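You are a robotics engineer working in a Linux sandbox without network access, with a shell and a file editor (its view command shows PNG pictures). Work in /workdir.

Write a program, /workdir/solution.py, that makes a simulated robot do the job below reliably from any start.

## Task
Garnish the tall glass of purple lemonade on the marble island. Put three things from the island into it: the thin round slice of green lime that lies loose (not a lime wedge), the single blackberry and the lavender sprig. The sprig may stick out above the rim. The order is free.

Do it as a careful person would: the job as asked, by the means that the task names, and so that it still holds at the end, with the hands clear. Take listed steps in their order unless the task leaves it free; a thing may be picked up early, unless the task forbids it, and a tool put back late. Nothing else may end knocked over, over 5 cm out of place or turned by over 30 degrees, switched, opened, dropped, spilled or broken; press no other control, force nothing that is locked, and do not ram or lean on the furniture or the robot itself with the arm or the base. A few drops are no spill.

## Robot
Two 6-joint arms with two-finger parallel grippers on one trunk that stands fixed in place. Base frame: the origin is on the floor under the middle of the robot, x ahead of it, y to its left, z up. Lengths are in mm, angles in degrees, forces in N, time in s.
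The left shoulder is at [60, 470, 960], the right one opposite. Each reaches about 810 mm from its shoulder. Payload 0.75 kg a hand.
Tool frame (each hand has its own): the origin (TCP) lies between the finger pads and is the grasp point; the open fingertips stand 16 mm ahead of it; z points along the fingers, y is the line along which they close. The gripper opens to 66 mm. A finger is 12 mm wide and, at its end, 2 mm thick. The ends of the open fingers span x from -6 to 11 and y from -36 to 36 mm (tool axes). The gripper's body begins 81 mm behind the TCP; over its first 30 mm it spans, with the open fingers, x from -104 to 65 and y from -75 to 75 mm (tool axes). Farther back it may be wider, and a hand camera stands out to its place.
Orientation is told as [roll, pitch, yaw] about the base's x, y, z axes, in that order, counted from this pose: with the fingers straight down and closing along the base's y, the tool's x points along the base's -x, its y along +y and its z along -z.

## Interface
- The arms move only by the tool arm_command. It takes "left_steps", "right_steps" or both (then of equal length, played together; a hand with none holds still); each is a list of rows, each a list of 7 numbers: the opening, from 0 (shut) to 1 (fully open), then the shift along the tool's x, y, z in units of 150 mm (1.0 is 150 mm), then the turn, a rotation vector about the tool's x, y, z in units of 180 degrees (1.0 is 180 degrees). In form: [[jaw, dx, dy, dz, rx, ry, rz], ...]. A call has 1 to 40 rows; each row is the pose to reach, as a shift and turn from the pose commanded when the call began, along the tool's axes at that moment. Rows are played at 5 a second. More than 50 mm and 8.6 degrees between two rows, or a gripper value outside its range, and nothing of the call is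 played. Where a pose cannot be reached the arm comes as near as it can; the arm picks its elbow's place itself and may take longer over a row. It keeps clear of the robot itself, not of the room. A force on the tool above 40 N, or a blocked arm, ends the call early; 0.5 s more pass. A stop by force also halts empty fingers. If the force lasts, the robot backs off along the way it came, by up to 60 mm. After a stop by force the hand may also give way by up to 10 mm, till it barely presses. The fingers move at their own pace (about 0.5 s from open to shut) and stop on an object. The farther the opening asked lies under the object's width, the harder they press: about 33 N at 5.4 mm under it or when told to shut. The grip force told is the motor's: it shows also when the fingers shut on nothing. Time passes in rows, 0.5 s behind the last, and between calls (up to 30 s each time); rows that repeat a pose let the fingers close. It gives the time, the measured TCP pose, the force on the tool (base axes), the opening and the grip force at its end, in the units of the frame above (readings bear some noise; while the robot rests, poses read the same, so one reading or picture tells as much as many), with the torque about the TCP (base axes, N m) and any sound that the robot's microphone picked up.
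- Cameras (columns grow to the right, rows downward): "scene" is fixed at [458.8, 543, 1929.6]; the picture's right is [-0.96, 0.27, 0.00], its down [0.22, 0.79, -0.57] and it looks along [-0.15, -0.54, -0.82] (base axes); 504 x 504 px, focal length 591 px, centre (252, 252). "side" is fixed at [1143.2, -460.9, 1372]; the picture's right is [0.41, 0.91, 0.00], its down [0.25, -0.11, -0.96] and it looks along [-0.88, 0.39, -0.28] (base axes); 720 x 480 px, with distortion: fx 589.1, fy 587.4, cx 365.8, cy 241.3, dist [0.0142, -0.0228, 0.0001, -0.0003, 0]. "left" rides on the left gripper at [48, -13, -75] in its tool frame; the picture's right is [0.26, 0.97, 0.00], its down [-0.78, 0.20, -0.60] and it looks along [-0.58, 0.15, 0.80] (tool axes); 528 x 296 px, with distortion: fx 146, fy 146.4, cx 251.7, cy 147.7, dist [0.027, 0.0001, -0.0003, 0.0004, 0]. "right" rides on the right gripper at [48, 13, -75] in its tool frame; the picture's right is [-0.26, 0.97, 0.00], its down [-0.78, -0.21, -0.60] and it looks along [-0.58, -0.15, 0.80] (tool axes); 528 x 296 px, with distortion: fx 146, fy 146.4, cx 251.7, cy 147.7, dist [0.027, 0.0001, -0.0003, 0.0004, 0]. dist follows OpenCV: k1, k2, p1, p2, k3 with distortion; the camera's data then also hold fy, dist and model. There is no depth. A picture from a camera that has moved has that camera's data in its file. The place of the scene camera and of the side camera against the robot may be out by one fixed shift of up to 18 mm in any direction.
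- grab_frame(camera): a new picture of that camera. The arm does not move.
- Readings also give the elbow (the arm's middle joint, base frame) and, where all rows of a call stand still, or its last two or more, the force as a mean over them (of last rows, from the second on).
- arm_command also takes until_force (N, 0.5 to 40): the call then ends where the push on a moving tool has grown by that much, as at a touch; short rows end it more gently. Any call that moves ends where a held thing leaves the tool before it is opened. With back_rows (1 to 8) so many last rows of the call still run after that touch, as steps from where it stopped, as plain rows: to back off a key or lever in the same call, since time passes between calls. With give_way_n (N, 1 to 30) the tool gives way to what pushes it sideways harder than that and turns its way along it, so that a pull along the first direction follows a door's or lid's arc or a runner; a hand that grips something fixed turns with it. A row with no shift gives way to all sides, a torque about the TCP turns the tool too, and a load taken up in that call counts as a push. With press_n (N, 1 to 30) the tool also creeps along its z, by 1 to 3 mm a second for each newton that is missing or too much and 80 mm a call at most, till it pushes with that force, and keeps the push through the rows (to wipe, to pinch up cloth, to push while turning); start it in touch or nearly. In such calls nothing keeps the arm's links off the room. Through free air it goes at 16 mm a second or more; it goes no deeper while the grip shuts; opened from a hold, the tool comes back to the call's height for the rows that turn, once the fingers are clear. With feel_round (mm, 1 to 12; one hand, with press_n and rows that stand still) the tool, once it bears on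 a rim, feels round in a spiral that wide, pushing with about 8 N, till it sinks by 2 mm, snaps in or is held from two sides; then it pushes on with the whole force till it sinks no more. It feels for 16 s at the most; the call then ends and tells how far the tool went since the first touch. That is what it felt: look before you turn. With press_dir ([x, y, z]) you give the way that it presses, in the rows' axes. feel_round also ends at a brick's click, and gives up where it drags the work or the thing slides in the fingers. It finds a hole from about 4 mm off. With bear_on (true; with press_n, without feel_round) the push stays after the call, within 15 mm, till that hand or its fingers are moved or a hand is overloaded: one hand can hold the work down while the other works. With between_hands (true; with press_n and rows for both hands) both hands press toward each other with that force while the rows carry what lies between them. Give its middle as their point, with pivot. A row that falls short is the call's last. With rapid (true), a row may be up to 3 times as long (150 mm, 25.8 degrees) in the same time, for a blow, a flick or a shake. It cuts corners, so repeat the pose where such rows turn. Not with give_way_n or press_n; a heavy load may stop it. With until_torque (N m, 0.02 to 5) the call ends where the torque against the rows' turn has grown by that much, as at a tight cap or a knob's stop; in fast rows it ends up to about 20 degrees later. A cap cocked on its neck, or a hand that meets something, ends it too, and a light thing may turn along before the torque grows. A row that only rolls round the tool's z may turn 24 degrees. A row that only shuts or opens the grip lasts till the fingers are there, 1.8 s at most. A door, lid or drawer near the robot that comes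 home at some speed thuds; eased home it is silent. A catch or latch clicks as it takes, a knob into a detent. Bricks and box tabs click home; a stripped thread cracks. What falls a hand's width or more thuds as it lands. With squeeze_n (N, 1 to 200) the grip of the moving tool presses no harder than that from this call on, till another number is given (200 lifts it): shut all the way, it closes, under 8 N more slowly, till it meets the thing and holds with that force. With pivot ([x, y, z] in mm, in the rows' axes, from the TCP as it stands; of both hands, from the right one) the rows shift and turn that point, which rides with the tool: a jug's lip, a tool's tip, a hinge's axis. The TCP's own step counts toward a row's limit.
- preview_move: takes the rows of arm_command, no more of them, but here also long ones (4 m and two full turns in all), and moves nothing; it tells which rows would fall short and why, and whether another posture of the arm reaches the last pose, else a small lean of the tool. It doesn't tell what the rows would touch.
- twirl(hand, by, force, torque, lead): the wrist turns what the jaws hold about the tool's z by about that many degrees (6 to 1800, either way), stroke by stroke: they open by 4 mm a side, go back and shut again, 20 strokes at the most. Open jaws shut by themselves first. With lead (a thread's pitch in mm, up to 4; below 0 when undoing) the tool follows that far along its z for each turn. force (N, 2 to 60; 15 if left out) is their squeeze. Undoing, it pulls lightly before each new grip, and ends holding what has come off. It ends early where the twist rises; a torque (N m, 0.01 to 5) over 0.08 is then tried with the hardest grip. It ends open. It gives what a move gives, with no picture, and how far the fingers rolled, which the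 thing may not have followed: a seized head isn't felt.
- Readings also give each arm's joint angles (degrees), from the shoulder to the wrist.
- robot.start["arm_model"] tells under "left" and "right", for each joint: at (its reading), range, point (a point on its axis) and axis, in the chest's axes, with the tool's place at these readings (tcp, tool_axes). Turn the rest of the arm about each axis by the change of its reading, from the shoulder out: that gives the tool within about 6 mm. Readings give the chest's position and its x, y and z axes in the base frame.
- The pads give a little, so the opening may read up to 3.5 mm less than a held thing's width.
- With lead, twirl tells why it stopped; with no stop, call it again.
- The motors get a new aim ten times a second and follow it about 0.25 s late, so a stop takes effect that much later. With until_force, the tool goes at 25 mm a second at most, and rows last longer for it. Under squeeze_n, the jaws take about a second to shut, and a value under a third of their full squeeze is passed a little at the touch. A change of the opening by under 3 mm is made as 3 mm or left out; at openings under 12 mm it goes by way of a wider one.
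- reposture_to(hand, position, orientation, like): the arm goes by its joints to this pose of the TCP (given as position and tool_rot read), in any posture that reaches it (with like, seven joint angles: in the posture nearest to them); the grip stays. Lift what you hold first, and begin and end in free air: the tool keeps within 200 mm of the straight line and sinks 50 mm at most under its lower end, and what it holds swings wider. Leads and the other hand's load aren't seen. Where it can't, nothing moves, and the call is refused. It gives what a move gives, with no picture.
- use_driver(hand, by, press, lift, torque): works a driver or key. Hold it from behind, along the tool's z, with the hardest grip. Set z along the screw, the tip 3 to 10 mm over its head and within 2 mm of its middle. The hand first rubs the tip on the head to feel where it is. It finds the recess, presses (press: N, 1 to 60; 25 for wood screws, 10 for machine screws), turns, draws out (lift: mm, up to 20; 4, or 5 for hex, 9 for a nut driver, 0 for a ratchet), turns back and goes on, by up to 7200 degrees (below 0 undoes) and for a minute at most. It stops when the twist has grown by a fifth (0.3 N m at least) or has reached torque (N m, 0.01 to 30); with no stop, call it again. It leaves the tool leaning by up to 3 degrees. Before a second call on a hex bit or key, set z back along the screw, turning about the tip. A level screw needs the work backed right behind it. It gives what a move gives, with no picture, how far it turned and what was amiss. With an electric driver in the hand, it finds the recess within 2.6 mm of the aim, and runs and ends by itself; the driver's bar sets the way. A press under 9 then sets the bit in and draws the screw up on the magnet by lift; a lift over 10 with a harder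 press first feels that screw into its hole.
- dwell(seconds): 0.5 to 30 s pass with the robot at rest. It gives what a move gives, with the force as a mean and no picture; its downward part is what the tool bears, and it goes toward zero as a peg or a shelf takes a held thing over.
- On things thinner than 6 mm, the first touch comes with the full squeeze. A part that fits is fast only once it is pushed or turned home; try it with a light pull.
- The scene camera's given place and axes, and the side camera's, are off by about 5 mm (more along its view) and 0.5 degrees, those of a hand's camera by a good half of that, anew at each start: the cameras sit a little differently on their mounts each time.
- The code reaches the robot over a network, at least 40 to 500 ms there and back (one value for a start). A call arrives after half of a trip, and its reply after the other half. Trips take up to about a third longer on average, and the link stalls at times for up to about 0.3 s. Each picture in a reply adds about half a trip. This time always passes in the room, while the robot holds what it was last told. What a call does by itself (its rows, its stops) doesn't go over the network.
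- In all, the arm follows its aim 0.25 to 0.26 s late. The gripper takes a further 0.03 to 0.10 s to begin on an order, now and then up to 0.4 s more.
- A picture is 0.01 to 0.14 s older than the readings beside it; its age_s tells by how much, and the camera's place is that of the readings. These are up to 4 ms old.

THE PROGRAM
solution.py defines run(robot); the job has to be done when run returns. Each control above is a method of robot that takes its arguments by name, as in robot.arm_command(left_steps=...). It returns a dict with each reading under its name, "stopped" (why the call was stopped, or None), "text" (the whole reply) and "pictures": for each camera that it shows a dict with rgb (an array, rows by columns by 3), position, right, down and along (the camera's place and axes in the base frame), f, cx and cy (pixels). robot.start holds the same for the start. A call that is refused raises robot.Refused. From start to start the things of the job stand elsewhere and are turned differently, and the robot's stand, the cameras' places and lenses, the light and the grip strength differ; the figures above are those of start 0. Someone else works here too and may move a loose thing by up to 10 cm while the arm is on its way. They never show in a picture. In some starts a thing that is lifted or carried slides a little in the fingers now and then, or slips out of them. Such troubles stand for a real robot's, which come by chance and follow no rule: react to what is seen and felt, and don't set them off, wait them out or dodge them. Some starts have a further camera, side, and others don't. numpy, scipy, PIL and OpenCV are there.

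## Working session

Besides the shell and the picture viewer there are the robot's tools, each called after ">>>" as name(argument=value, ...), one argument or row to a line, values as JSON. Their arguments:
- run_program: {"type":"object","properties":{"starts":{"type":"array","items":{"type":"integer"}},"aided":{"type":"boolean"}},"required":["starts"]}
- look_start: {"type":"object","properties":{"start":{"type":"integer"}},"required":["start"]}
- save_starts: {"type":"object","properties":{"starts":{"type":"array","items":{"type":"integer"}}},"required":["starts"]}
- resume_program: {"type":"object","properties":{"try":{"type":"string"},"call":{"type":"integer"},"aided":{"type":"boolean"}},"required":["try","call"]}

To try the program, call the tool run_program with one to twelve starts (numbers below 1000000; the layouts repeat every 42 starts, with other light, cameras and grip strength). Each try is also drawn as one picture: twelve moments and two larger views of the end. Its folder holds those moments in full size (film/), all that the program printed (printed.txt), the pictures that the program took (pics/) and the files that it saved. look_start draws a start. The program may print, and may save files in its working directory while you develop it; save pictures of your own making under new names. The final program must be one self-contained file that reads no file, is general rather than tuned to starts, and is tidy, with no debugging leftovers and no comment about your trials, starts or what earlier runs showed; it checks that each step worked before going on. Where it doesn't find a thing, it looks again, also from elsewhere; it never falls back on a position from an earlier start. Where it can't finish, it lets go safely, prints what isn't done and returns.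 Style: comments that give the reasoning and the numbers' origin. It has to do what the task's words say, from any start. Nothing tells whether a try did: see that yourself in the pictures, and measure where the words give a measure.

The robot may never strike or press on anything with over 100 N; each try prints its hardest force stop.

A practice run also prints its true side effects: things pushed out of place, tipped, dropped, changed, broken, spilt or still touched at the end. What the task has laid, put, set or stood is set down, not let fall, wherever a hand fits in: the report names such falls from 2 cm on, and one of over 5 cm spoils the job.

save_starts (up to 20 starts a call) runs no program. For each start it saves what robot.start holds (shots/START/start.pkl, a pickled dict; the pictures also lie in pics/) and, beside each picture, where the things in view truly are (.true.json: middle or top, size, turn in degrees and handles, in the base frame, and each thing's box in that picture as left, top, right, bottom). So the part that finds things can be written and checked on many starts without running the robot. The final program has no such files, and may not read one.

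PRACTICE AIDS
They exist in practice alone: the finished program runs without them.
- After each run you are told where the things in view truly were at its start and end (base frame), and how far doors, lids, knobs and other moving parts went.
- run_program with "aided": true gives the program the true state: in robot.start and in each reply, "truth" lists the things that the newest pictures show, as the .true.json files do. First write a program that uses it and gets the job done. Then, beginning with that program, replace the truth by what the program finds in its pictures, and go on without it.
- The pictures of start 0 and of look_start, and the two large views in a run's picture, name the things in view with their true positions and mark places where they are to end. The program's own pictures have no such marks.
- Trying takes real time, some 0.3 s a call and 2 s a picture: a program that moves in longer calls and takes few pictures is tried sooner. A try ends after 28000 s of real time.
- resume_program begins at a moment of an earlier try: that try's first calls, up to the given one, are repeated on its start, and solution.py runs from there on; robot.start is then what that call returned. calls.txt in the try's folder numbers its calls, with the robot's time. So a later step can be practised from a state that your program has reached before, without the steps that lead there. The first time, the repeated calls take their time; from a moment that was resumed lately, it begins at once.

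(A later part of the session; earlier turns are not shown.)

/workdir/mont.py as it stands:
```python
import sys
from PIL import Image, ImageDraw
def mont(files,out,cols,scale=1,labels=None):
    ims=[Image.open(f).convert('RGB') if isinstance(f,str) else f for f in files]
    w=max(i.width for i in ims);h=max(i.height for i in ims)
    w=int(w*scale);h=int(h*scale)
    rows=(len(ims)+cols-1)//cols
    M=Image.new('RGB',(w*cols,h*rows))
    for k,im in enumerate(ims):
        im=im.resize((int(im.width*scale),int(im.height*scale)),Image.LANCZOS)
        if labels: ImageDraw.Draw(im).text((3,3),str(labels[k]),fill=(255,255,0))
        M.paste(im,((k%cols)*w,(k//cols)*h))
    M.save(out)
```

View /workdir/m1.png

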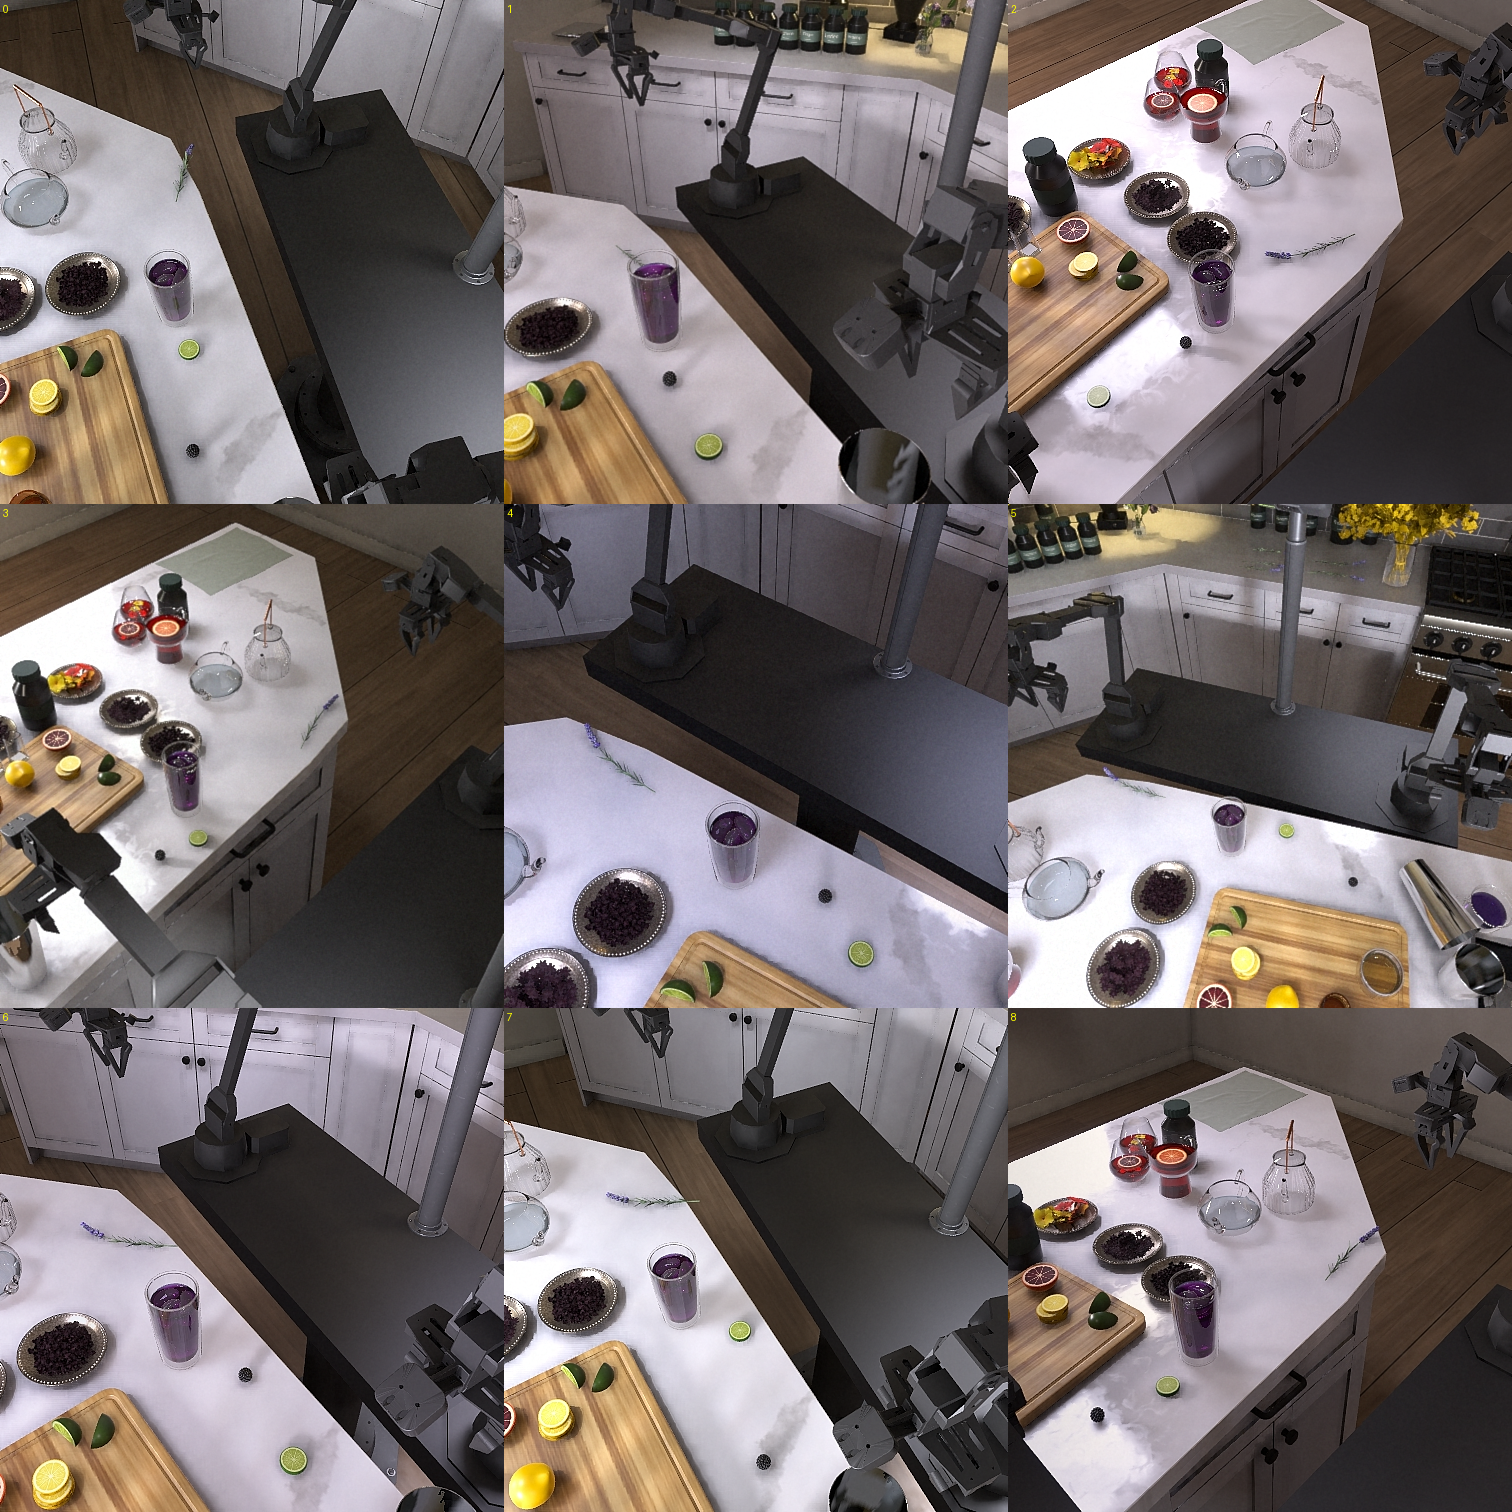

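View /workdir/m2.png

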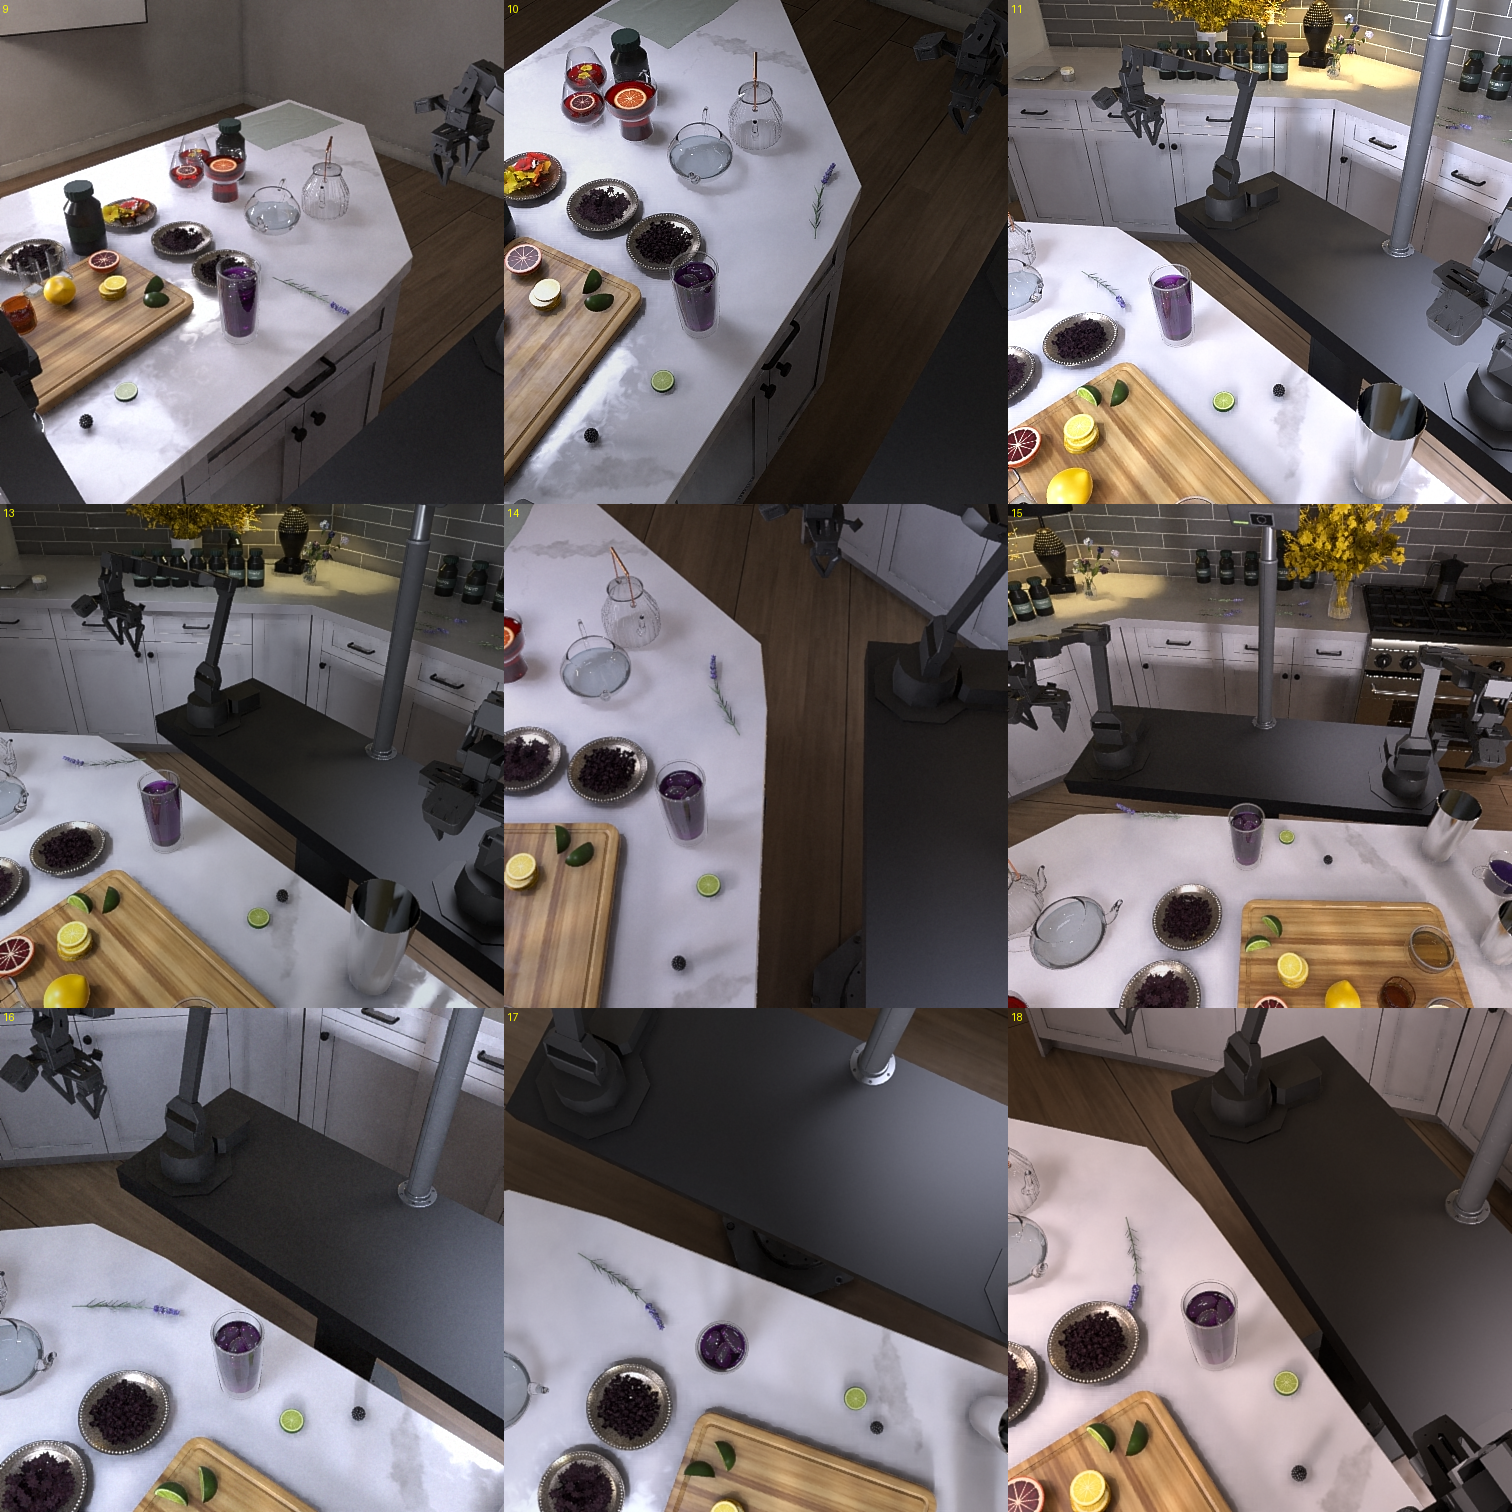

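>>> save_starts(
  starts=[20,21,22,23,24,25,26,27,28,29,30,31,32,33,34,35,36,37,38,39],
)

```text
shots/20: start.pkl, pics/000_scene.true.json, pics/000_right.true.json, pics/000_left.true.json, pics/000_side.true.json
shots/21: start.pkl, pics/000_scene.true.json, pics/000_right.true.json, pics/000_left.true.json, pics/000_side.true.json
shots/22: start.pkl, pics/000_scene.true.json, pics/000_right.true.json, pics/000_left.true.json, pics/000_side.true.json
shots/23: start.pkl, pics/000_scene.true.json, pics/000_right.true.json, pics/000_left.true.json, pics/000_side.true.json
shots/24: start.pkl, pics/000_scene.true.json, pics/000_right.true.json, pics/000_left.true.json, pics/000_side.true.json
shots/25: start.pkl, pics/000_scene.true.json, pics/000_right.true.json, pics/000_left.true.json, pics/000_side.true.json
shots/26: start.pkl, pics/000_scene.true.json, pics/000_right.true.json, pics/000_left.true.json, pics/000_side.true.json
shots/27: start.pkl, pics/000_scene.true.json, pics/000_right.true.json, pics/000_left.true.json, pics/000_side.true.json
shots/28: start.pkl, pics/000_scene.true.json, pics/000_right.true.json, pics/000_left.true.json, pics/000_side.true.json
shots/29: start.pkl, pics/000_scene.true.json, pics/000_right.true.json, pics/000_left.true.json, pics/000_side.true.json
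shots/30: start.pkl, pics/000_scene.true.json, pics/000_right.true.json, pics/000_left.true.json, pics/000_side.true.json
shots/31: start.pkl, pics/000_scene.true.json, pics/000_right.true.json, pics/000_left.true.json, pics/000_side.true.json
shots/32: start.pkl, pics/000_scene.true.json, pics/000_right.true.json, pics/000_left.true.json, pics/000_side.true.json
shots/33: start.pkl, pics/000_scene.true.json, pics/000_right.true.json, pics/000_left.true.json, pics/000_side.true.json
shots/34: start.pkl, pics/000_scene.true.json, pics/000_right.true.json, pics/000_left.true.json, pics/000_side.true.json
shots/35: start.pkl, pics/000_scene.true.json, pics/000_right.true.json, pics/000_left.true.json, pics/000_side.true.json
shots/36: start.pkl, pics/000_scene.true.json, pics/000_right.true.json, pics/000_left.true.json, pics/000_side.true.json
shots/37: start.pkl, pics/000_scene.true.json, pics/000_right.true.json, pics/000_left.true.json, pics/000_side.true.json
shots/38: start.pkl, pics/000_scene.true.json, pics/000_right.true.json, pics/000_left.true.json, pics/000_side.true.json
shots/39: start.pkl, pics/000_scene.true.json, pics/000_right.true.json, pics/000_left.true.json, pics/000_side.true.json
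```

```bash
cd /workdir; python3 -c "
from mont import *
import json
ims=[];lab=[]
for i,c in [(4,'scene'),(17,'scene'),(18,'scene'),(14,'scene'),(1,'side'),(16,'side'),(18,'side'),(7,'side')]:
    th={t['name']:t for t in json.load(open(f'shots/{i}/pics/000_{c}.true.json'))['things']}
    im=Image.open(f'shots/{i}/pics/000_{c}.png')
    for n in ['tall cocktail glass','lavender sprig']:
        b=th[n].get('box')
        if not b: continue
        cx=(b[0]+b[2])//2;cy=(b[1]+b[3])//2;r=max(b[2]-b[0],b[3]-b[1])//2+8
        ims.append(im.crop((cx-r,cy-r,cx+r,cy+r)).resize((380,380),Image.BICUBIC));lab.append((i,c))
mont(ims,'m1.png',4,1,lab)
"
```

```text
(no output)
```

View /workdir/m1.png

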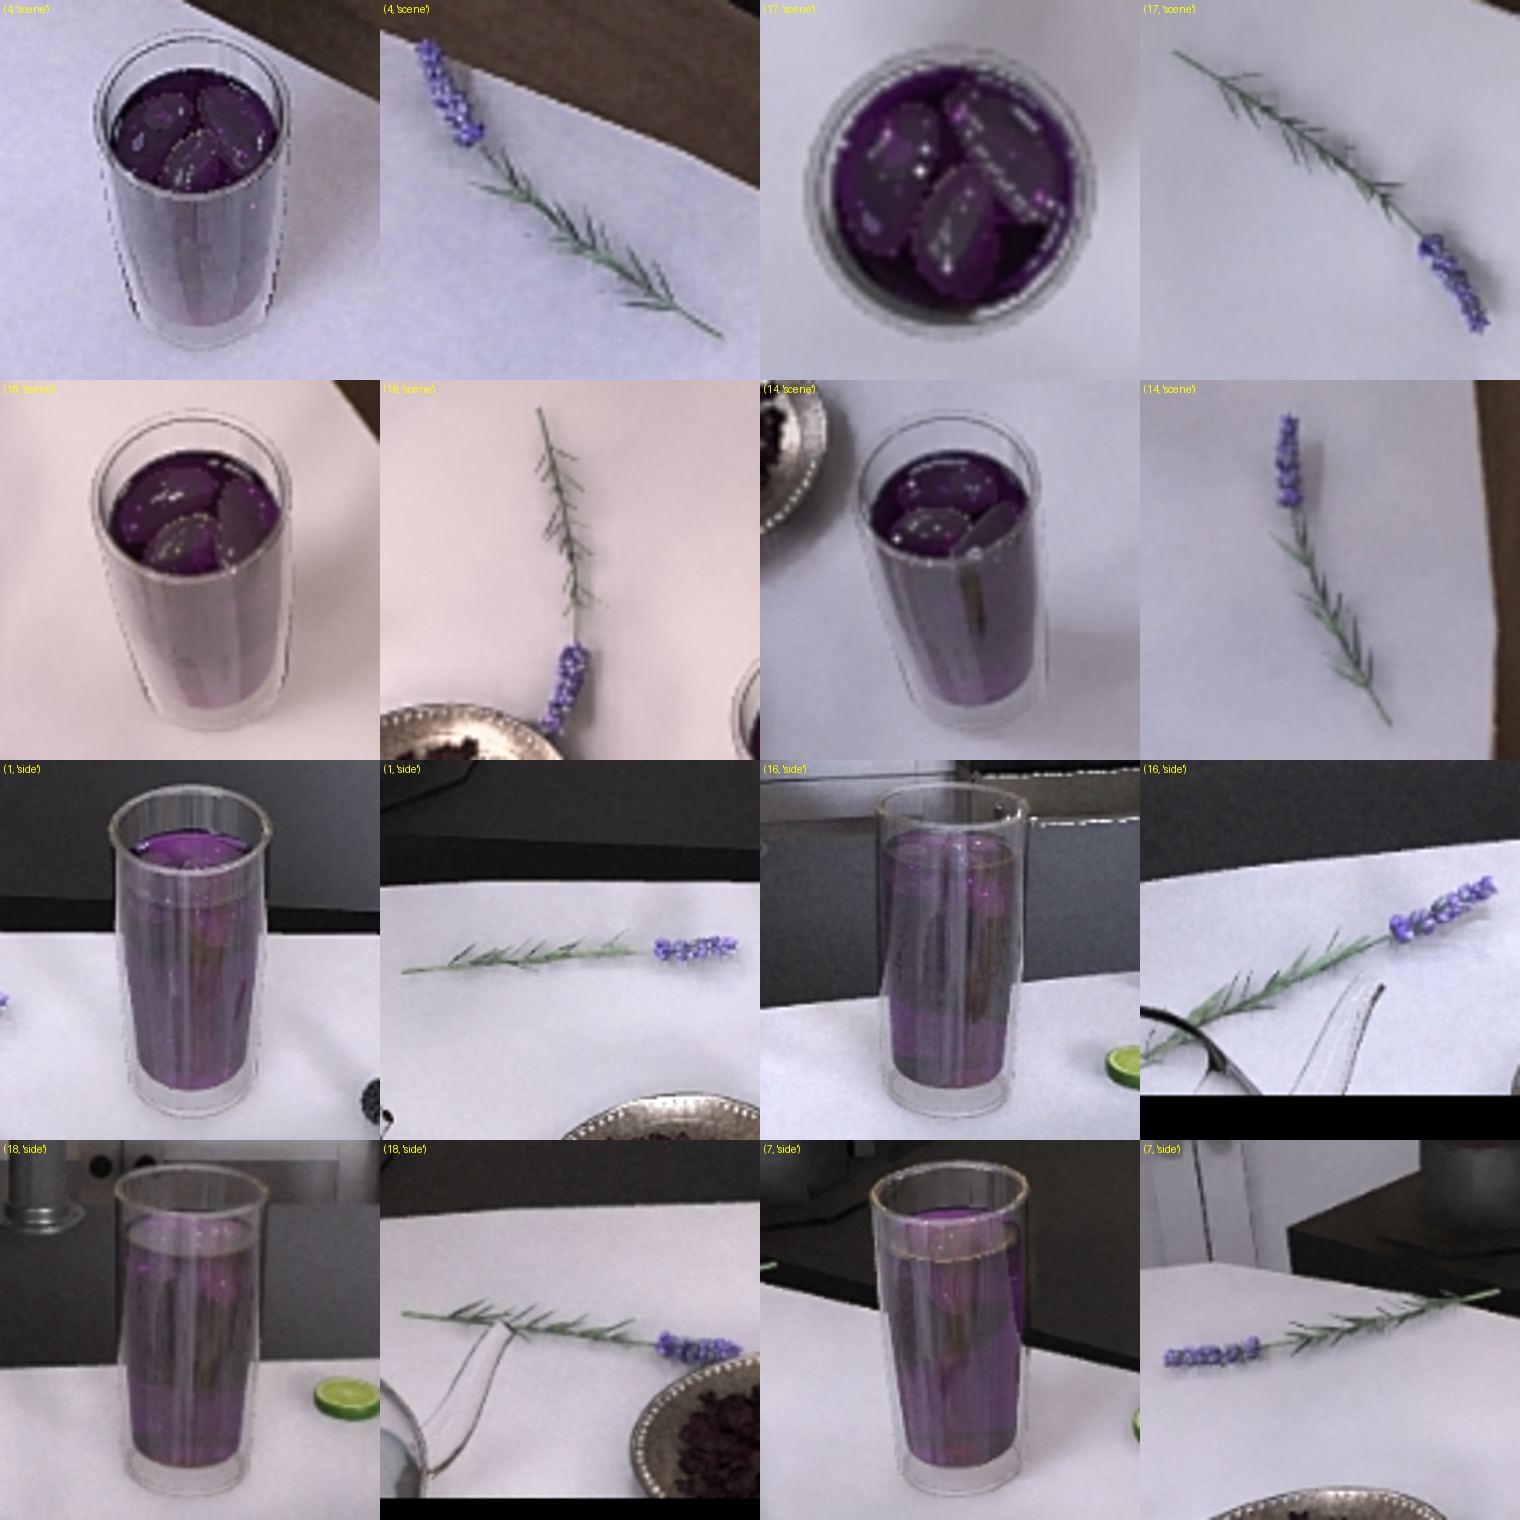

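```bash
cd /workdir; cat > summ.py <<'E'
import json,glob,pickle,sys
import numpy as np
ids=sorted(int(x.split('/')[1]) for x in glob.glob('shots/*'))
for i in ids:
    th={}
    for f in glob.glob(f'shots/{i}/pics/*.true.json'):
        for t in json.load(open(f))['things']: th[t['name']]=t
    s=pickle.load(open(f'shots/{i}/start.pkl','rb'))
    g=np.array(th['tall cocktail glass']['centre'])
    o=f"{i:3d} {'side' in s['pictures']:d} g{g[:2]}"
    for n in ['lime slice','blackberry','lavender sprig','large shaker tin']:
        t=th.get(n)
        o+=f" {n[:4]} {(np.array(t['centre'])-g)[:2]}" if t else ' None'
        if n=='lavender sprig' and t: o+=f" z{t['centre'][2]} yaw {t['yaw']} tilt {t['tilt']}"
    print(o)
E
python3 summ.py; python3 -c "
from mont import *
ids=[1,2,3,5,10,17]
mont([f'shots/{i}/pics/000_{c}.png' for i in ids for c in ['left','right']],'m1.png',3,1,[(i,c) for i in ids for c in ['left','right']])
"
```

```text
  0 1 g[446. -22.] lime [-7. 86.] blac [ 26. 271.] lave [ -92. -367.] z898.0 yaw -113.0 tilt 33 larg [-81. 460.]
  1 1 g[446.  28.] lime [ 21. 238.] blac [ 25. 101.] lave [ -20. -204.] z927.0 yaw 105.0 tilt 160 larg [-81. 460.]
  2 1 g[446.  28.] lime [ 16. 252.] blac [-6. 78.] lave [   6. -260.] z927.0 yaw 76.0 tilt 160 larg [-81. 460.]
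  3 1 g[496.  78.] lime [-85.  46.] blac [-65. 132.] lave [ -44. -410.] z927.0 yaw -67.0 tilt 160 larg [-81. 460.]
  4 1 g[446.  28.] lime [  4. 239.] blac [-43. 147.] lave [ -65. -311.] z927.0 yaw -91.0 tilt 160 larg [-81. 460.]
  5 1 g[396.  28.] lime [-78. 121.] blac [  7. 305.] lave [ -94. -322.] z927.0 yaw -89.0 tilt 160 larg [  7. 479.]
  6 1 g[446.  78.] lime [-50. 254.] blac [-65.  98.] lave [ -41. -312.] z927.0 yaw -36.0 tilt 160 larg [-81. 460.]
  7 1 g[446.  28.] lime [-81.  81.] blac [-16. 312.] lave [ -48. -316.] z917.0 yaw -19.0 tilt 117 larg [-81. 460.]
  8 1 g[446.  28.] lime [-20.  90.] blac [ 14. 207.] lave [ -39. -412.] z927.0 yaw -77.0 tilt 160 larg [-81. 460.]
  9 1 g[446. -22.] lime [ 22. 244.] blac [  7. 328.] lave [ -21. -174.] z927.0 yaw -168.0 tilt 160 larg [-81. 460.]
 10 1 g[546.  28.] lime [-18. 130.] blac [ 14. 268.] lave [ -42. -384.] z927.0 yaw -62.0 tilt 160 larg [-81. 460.]
 11 1 g[496. -22.] lime [ 22. 196.] blac [-68. 243.] lave [  68. -231.] z927.0 yaw 104.0 tilt 160 larg [-81. 460.]
 13 1 g[496. -22.] lime [-18. 266.] blac [-80. 262.] lave [ -38. -349.] z927.0 yaw -26.0 tilt 159 larg [-81. 460.]
 14 1 g[496. -22.] lime [-50. 101.] blac [-24. 235.] lave [ -28. -314.] z927.0 yaw -59.0 tilt 160 larg [-81. 460.]
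 15 1 g[446.  28.] lime [-73.  91.] blac [-15. 194.] lave [-115. -269.] z927.0 yaw -81.0 tilt 160 larg [-81. 460.]
 16 1 g[446.  28.] lime [  1. 110.] blac [-75. 186.] lave [  29. -248.] z927.0 yaw 132.0 tilt 160 larg [-81. 460.]
 17 1 g[396. -22.] lime [-11. 240.] blac [ 17. 292.] lave [  -1. -205.] z927.0 yaw 84.0 tilt 160 larg [-82. 458.]
 18 1 g[396.  78.] lime [-72. 102.] blac [-18. 231.] lave [  62. -226.] z927.0 yaw 80.0 tilt 160 larg [-81. 460.]
 19 1 g[396. -22.] lime [-83. 126.] blac [-68.  62.] lave [  -9. -219.] z927.0 yaw 70.0 tilt 160 larg [-82. 459.]
 20 1 g[496.  78.] lime [-10. 248.] blac [-54. 159.] lave [  -1. -236.] z927.0 yaw 178.0 tilt 160 larg [-81. 460.]
 21 1 g[496.  28.] lime [ 6. 86.] blac [-76.  90.] lave [  13. -198.] z927.0 yaw 109.0 tilt 160 larg [-81. 460.]
 22 1 g[496. -22.] lime [-85.  53.] blac [-35.  72.] lave [  27. -178.] z927.0 yaw 65.0 tilt 160 larg [-81. 460.]
 23 1 g[446.  28.] lime [ 34. 273.] blac [-30. 228.] lave [ -23. -209.] z927.0 yaw 96.0 tilt 160 larg [-81. 460.]
 24 1 g[396.  78.] lime [  2. 269.] blac [-52. 261.] lave [  23. -261.] z927.0 yaw 124.0 tilt 160 larg [-81. 460.]
 25 1 g[496. -22.] lime [ 24. 196.] blac [-25. 123.] lave [  12. -240.] z927.0 yaw 49.0 tilt 160 larg [-81. 460.]
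 26 1 g[446.  28.] lime [13. 82.] blac [  1. 293.] lave [ -65. -261.] z927.0 yaw -115.0 tilt 160 larg [-81. 460.]
 27 1 g[396.  78.] lime [-15. 101.] blac [ 11. 259.] lave [  65. -239.] z927.0 yaw 87.0 tilt 160 larg [-81. 460.]
 28 1 g[446.  78.] lime [-39.  95.] blac [  1. 274.] lave [ -44. -286.] z927.0 yaw -110.0 tilt 160 larg [-81. 460.]
 29 1 g[496.  28.] lime [-84.  77.] blac [  0. 284.] lave [ -90. -344.] z927.0 yaw -83.0 tilt 160 larg [-81. 460.]
 30 1 g[446. -22.] lime [-24. 114.] blac [ -6. 299.] lave [ -29. -236.] z927.0 yaw -145.0 tilt 160 larg [-81. 460.]
 31 1 g[446.  78.] lime [  6. 192.] blac [ 31. 303.] lave [ -1. -98.] z927.0 yaw 145.0 tilt 160 larg [-81. 460.]
 32 1 g[446.  28.] lime [ 19. 254.] blac [-83. 248.] lave [   3. -291.] z927.0 yaw -88.0 tilt 160 larg [-81. 460.]
 33 1 g[396.  28.] lime [-69. 148.] blac [ 17. 300.] lave [  -5. -275.] z927.0 yaw 95.0 tilt 160 larg [  7. 479.]
 34 1 g[446. -22.] lime [-82. 184.] blac [-77. 300.] lave [ -46. -360.] z927.0 yaw -79.0 tilt 160 larg [-81. 460.]
 35 1 g[446.  78.] lime [-81.  98.] blac [-18. 157.] lave [  27. -213.] z927.0 yaw 135.0 tilt 160 larg [-81. 460.]
 36 1 g[396.  78.] lime [-71. 108.] blac [-21.  84.] lave [ -41. -396.] z927.0 yaw -53.0 tilt 160 larg [-81. 460.]
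 37 1 g[396.  78.] lime [-49. 143.] blac [-29.  79.] lave [  72. -248.] z927.0 yaw 100.0 tilt 160 larg [-81. 460.]
 38 1 g[496.  78.] lime [ 22. 269.] blac [-81. 217.] lave [   3. -261.] z927.0 yaw 141.0 tilt 160 larg [-81. 460.]
 39 1 g[446.  78.] lime [ 33. 116.] blac [-15. 190.] lave [ -30. -408.] z927.0 yaw -98.0 tilt 160 larg [-81. 460.]
```

View /workdir/m1.png

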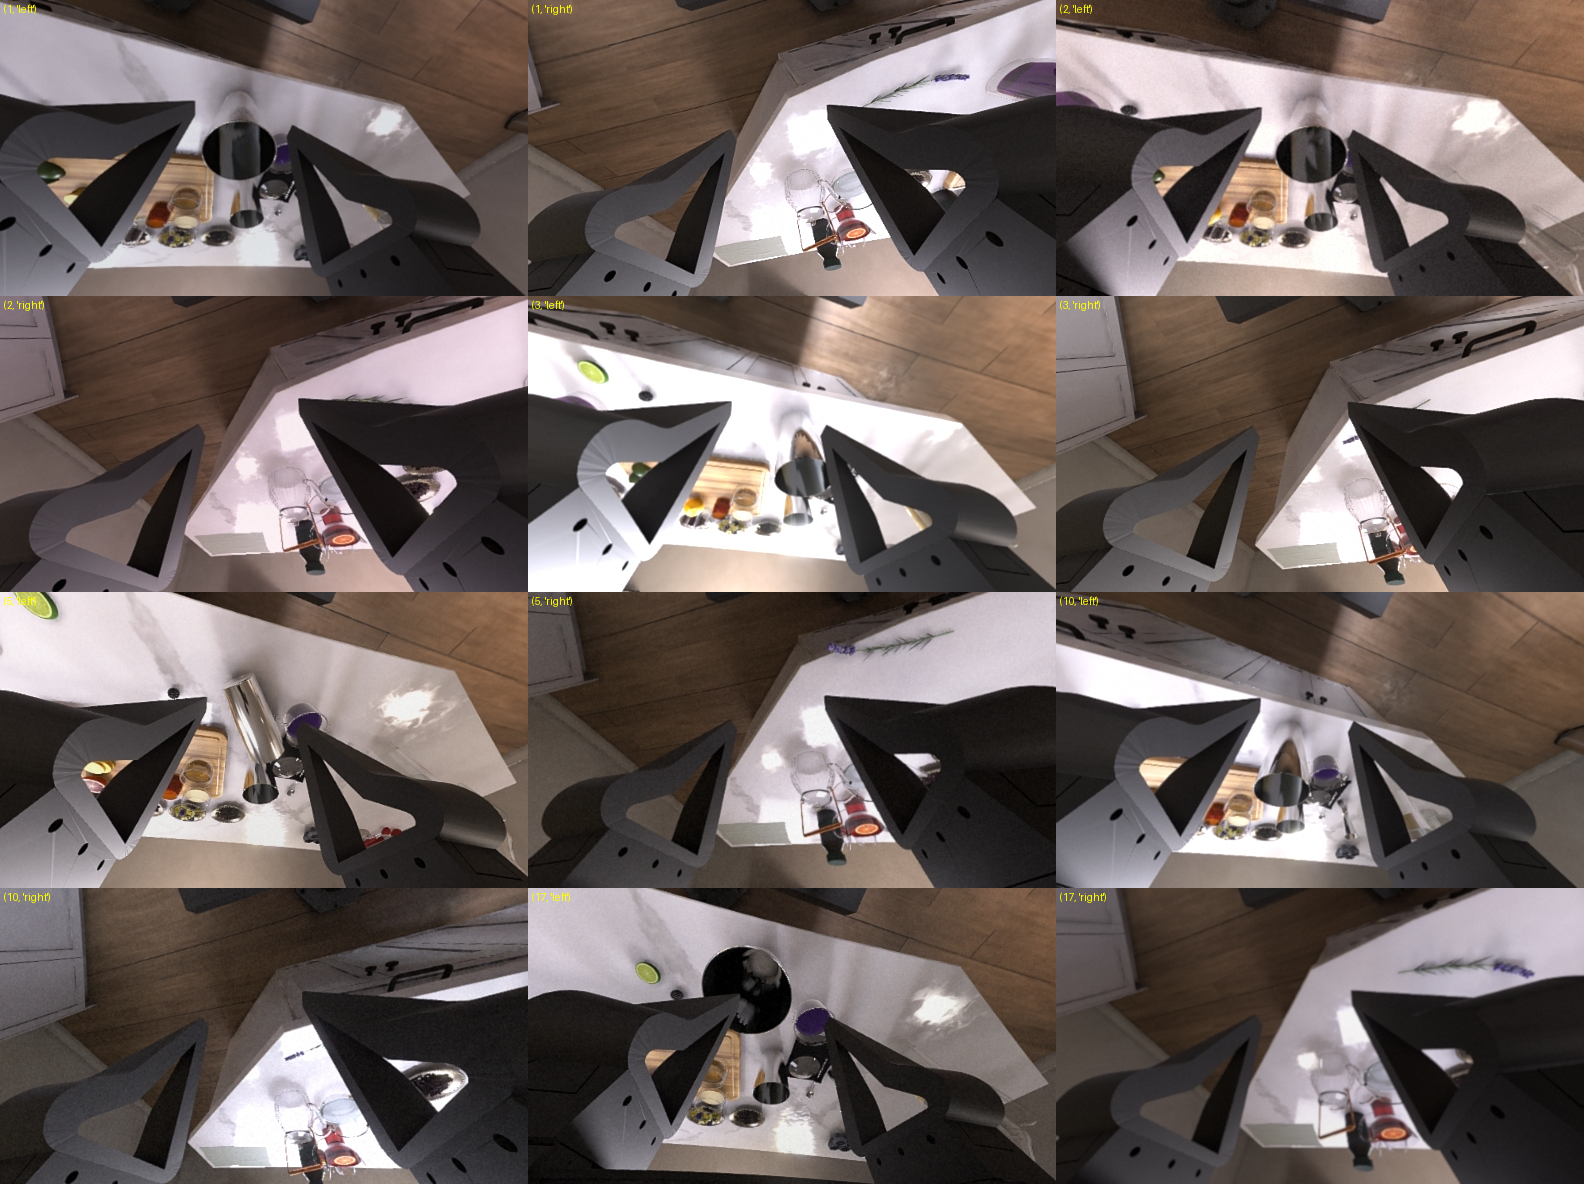

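```bash
mkdir -p /workdir/dev && cd /workdir/dev && cat > lib0.py <<'E'
import numpy as np, cv2, time, pickle
from scipy.spatial.transform import Rotation as Rot
R0=np.diag([-1.,1.,-1.])
def rot_of(rpy): return Rot.from_euler('xyz',rpy,degrees=True).as_matrix()@R0
def rpy_of(R): return Rot.from_matrix(R@R0).as_euler('xyz',degrees=True)
def aim(az,tilt,roll=0.):
    return Rot.from_euler('z',az,degrees=True).as_matrix()@Rot.from_euler('y',-tilt,degrees=True).as_matrix()@R0@Rot.from_euler('z',roll,degrees=True).as_matrix()
LOG=[]
def keep(tag,r,**k):
    LOG.append(dict(tag=tag,r=r,**k))
def dump():
    pickle.dump(LOG,open('log.pkl','wb'))
class Arm:
    def __init__(s,robot,name):
        s.robot=robot;s.name=name;s.take(robot.start);s.cp=s.p.copy();s.cR=s.R.copy();s.jaw=min(1,s.w/66)
    def take(s,r):
        n=s.name
        s.r=r
        s.p=np.array(r[n+'_position'],float);s.R=rot_of(r[n+'_tool_rot']);s.w=r[n+'_grip_width'];s.f=np.array(r[n+'_ft_force']);s.q=np.array(r[n+'_joint angles'])
    def go(s,p,R=None,jaw=None,step=30.,turn=6.,hold=1,**kw):
        R=s.cR if R is None else R
        p=np.array(p,float)
        if jaw is not None: s.jaw=jaw
        d=s.cR.T@(p-s.cp);rv=Rot.from_matrix(s.cR.T@R).as_rotvec(degrees=True)
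        n=int(max(1,np.ceil(np.linalg.norm(d)/step),np.ceil(np.linalg.norm(rv)/turn)))
        n=min(n,40-hold)
        rows=[[s.jaw,*(d*min(k,n)/n/150),*(rv*min(k,n)/n/180)] for k in range(1,n+1+hold)]
        rows=[[float(x) for x in r] for r in rows]
        t=time.time()
        r=s.robot.arm_command(**{s.name+'_steps':rows},**kw)
        s.take(r);s.cp=p;s.cR=R
        print(s.name,'go',np.round(p,1),'got',s.p,'err',np.round(s.p-p,1),'rot',np.round(Rot.from_matrix(s.R@R.T).as_rotvec(degrees=True),1),'F',s.f,'w',s.w,r[s.name+'_grasp_force'],'stop',r['stopped'],'pics',list(r['pictures']),'t',r['t'],round(time.time()-t,1))
        if r['stopped']: print(r['text']); s.cp=s.p.copy();s.cR=s.R.copy()
        return r
    def look(s,tag,cam=None):
        r=s.robot.grab_frame(camera=cam or s.name);keep(tag,r,arm=s.name,p=s.p,R=s.R,q=s.q,w=s.w);return r
def truth(r): return {t['name']:t for t in r.get('truth',[])}
E
cat > e1.py <<'E'
def run(robot):
    L=Arm(robot,'left');Rr=Arm(robot,'right')
    T=truth(robot.start)
    print([m for m in dir(robot) if not m.startswith('_')])
    g=np.array(T['tall cocktail glass']['centre']);b=np.array(T['blackberry']['centre'])
    r=L.go([330,400,1220],aim(-20,15));print(r['text']);print(r.keys())
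    r=L.look('a');print(r['text']);print(r.keys());print(str(r.get('truth'))[:600])
    pv=robot.preview_move(left_steps=[[1,0,0,0,0,0,0],[1,-4,0,0,0,0,0]]);print(pv)
    L.go([350,250,1150],aim(-40,20));L.look('b');L.look('b','scene');L.look('b','side')
    L.go([380,200,1080],aim(-45,30));L.look('c');L.look('c','side')
    L.go([380,200,1060]);L.go([380,200,1080]);L.go([380,200,1082]);L.go([380,200,1084]);L.go([380,200,1086]);L.go([380,200,1084]);L.go([380,200,1082]);L.go([380,200,1080])
    L.go([382,200,1080]);L.go([384,200,1080]);L.go([386,200,1080]);L.go([384,200,1080]);L.go([382,200,1080]);L.go([380,200,1080])
    r=robot.dwell(seconds=1);print(r['text'])
    L.go([380,120,1150],aim(-48,45),jaw=0.3);L.look('d');L.look('d','side');L.look('d','scene')
    Rr.go([330,-300,1170],aim(45,30));Rr.look('e')
    Rr.go([380,-160,1170],aim(70,80));Rr.look('f');Rr.look('f','left');Rr.look('f','side')
    dump()
E
cat lib0.py e1.py > ../solution.py
```

```text
(no output)
```

>>> run_program(
  starts=[1],
  aided=true,
)

```text
start 1: the program ran to its end; ended at 30 s after 35 calls; force stops 0; side effects: none; picture: runs/003_start1/film.png
truly, at the start (base frame, mm): lime slice middle [467.0, 266.0, 919.0], turned -56.0 degrees; tall cocktail glass middle [446.0, 28.0, 994.0], turned 90.0 degrees; blackberry middle [471.0, 129.0, 927.0], turned 52.0 degrees; lavender sprig middle [426.0, -176.0, 927.0], turned 105.0 degrees; large shaker tin middle [365.0, 488.0, 1003.0], turned 90.0 degrees; small glass jug middle [438.0, 604.0, 948.0], turned 90.0 degrees; copper teapot handle middle [643.0, -448.0, 1091.0], turned to -0.0 degrees (shut -124.0, open 124.0); small shaker tin middle [596.0, 563.0, 977.0], turned 90.0 degrees; small glass lid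 middle [643.0, -448.0, 1046.0], turned 90.0 degrees; ribbed glass teapot middle [633.0, -432.0, 975.0], turned 123.0 degrees; sugar syrup cup middle [641.0, 406.0, 965.0], turned 90.0 degrees; black napkin middle [578.0, 676.0, 917.0], its own corners [[671.0, 610.0, 916.0], [672.0, 616.0, 917.0], [664.0, 614.0, 918.0], [664.0, 616.0, 919.0]], 26% lying open; wide glass lid middle [609.0, 666.0, 935.0], turned 90.0 degrees; long bar spoon middle [607.0, 723.0, 921.0], turned -175.0 degrees
truly, at the end (base frame, mm): lime slice middle [467.0, 266.0, 919.0], turned -56.0 degrees; tall cocktail glass middle [446.0, 28.0, 994.0], turned 90.0 degrees; blackberry middle [471.0, 129.0, 927.0], turned 52.0 degrees; lavender sprig middle [426.0, -176.0, 927.0], turned 105.0 degrees; ice cube middle [427.0, 38.0, 1041.0], turned -120.0 degrees; ice cube middle [458.0, 34.0, 1038.0], turned 27.0 degrees; ice cube middle [451.0, 8.0, 1040.0], turned 6.0 degrees; lime wedge middle [608.0, 109.0, 950.0], turned -130.0 degrees; lime wedge middle [650.0, 77.0, 950.0], turned -70.0 degrees; hibiscus saucer middle [610.0, -75.0, 925.0], turned 90.0 degrees; lemon slice middle [695.0, 145.0, 960.0], turned -120.0 degrees; lemon slice middle [697.0, 155.0, 953.0], turned -170.0 degrees; lemon slice middle [698.0, 149.0, 947.0], turned 140.0 degrees; lemon slice middle [699.0, 151.0, 940.0], turned 90.0 degrees; copper teapot handle middle [643.0, -448.0, 1091.0], turned to -0.0 degrees (shut -124.0, open 124.0); round glass teapot middle [682.0, -295.0, 961.0], turned 118.0 degrees
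truly, parts that move: copper teapot handle turns from -124 (shut) to 124 (open) degrees: -0 at the start, -0 to -0 on the way, -0 at the end
 0. ] w 65.9 0.0 stop None pics [] t 12.5 1.0
left go [ 380.  200. 1082.] got [ 379.9  200.  1082.4] err [-0.1  0.   0.4] rot [ 0.3 -0.2 -0. ] F [-0.8  0.1  3.7] w 65.9 0.1 stop None pics [] t 13.5 1.0
left go [ 380.  200. 1080.] got [ 380.   199.9 1080.5] err [ 0.  -0.1  0.5] rot [ 0.3 -0.2 -0. ] F [ 3.3 -2.7  7.6] w 65.9 0.0 stop None pics [] t 14.5 1.0
left go [ 382.  200. 1080.] got [ 380.4  200.4 1080.2] err [-1.6  0.4  0.2] rot [ 0.3 -0.2 -0. ] F [-4.5  1.3  2.8] w 65.9 0.2 stop None pics [] t 15.5 1.0
left go [ 384.  200. 1080.] got [ 381.7  201.5 1078.9] err [-2.3  1.5 -1.1] rot [ 0.5 -0.  -0. ] F [-6.7  5.2 -1.6] w 65.9 0.0 stop None pics [] t 16.5 1.1
left go [ 386.  200. 1080.] got [ 384.1  201.1 1078. ] err [-1.9  1.1 -2. ] rot [ 0.5  0.  -0. ] F [-11.    7.1  -7.5] w 65.9 0.1 stop None pics [] t 17.5 0.9
left go [ 384.  200. 1080.] got [ 384.2  201.  1078.2] err [ 0.2  1.  -1.8] rot [ 0.5 -0.  -0. ] F [-2.   3.5 -0.9] w 65.9 0.0 stop None pics [] t 18.5 1.0
left go [ 382.  200. 1080.] got [ 383.6  200.1 1078. ] err [ 1.6  0.1 -2. ] rot [0.5 0.1 0. ] F [ 3.4 -0.3  3. ] w 65.9 0.0 stop None pics [] t 19.5 0.9
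left go [ 380.  200. 1080.] got [ 382.6  199.1 1077.5] err [ 2.6 -0.9 -2.5] rot [0.5 0.2 0. ] F [ 6.5 -3.7  4.8] w 65.9 0.1 stop None pics [] t 20.5 0.9
t: 22.1
left_position: [382.4, 199.2, 1077.1]
left_tool_rot: [0.3, -29.5, -45.1]
left_ft_force: [4.8, -3.7, 4.5]
left_mean force: [5.96, -3.73, 3.87]
left_ft_torque: [-0.1, -0.02, -0.02]
left_grip_width: 65.9
left_grasp_force: 0.1
left_joint angles: [38.7, -6.9, 0.0, 99.5, 3.3, 58.1, -7.5]
left_elbow: [78.1, 455.0, 1265.2]
right_position: [299.9, -470.0, 1158.3]
right_tool_rot: [0.0, 0.3, -0.2]
right_ft_force: [0.7, 0.2, -0.9]
right_mean force: [0.42, 0.19, 0.23]
right_ft_torque: [-0.02, -0.05, 0.0]
right_grip_width: 65.9
right_grasp_force: 0.0
right_joint angles: [0.0, -19.3, 0.0, 90.8, 0.0, 108.9, 0.2]
right_elbow: [17.0, -470.0, 1263.1]
chest position: [-0.0, -0.1, 960.0]
chest axes: [[1.0, 0.0, 0.0], [0.0, 1.0, 0.0], [0.0, 0.0, 1.0]]
left go [ 380.  120. 1150.] got [ 378.6  122.1 1145.7] err [-1.4  2.1 -4.3] rot [1.  0.3 0.3] F [-8.5 11.2 -8.5] w 19.9 0.1 stop None pics [] t 23.7 1.7
right go [ 330. -300. 1170.] got [ 331.  -300.7 1170.8] err [ 1.  -0.7  0.8] rot [-0.5  0.2 -0.3] F [5.4 1.6 7.1] w 65.9 0.0 stop None pics [] t 26.8 2.6
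right go [ 380. -160. 1170.] got [ 380.3 -160.6 1172. ] err [ 0.3 -0.6  2. ] rot [-0.3 -0.8 -0.2] F [1.  0.7 6.1] w 65.9 0.1 stop None pics [] t 29.7 2.9
```

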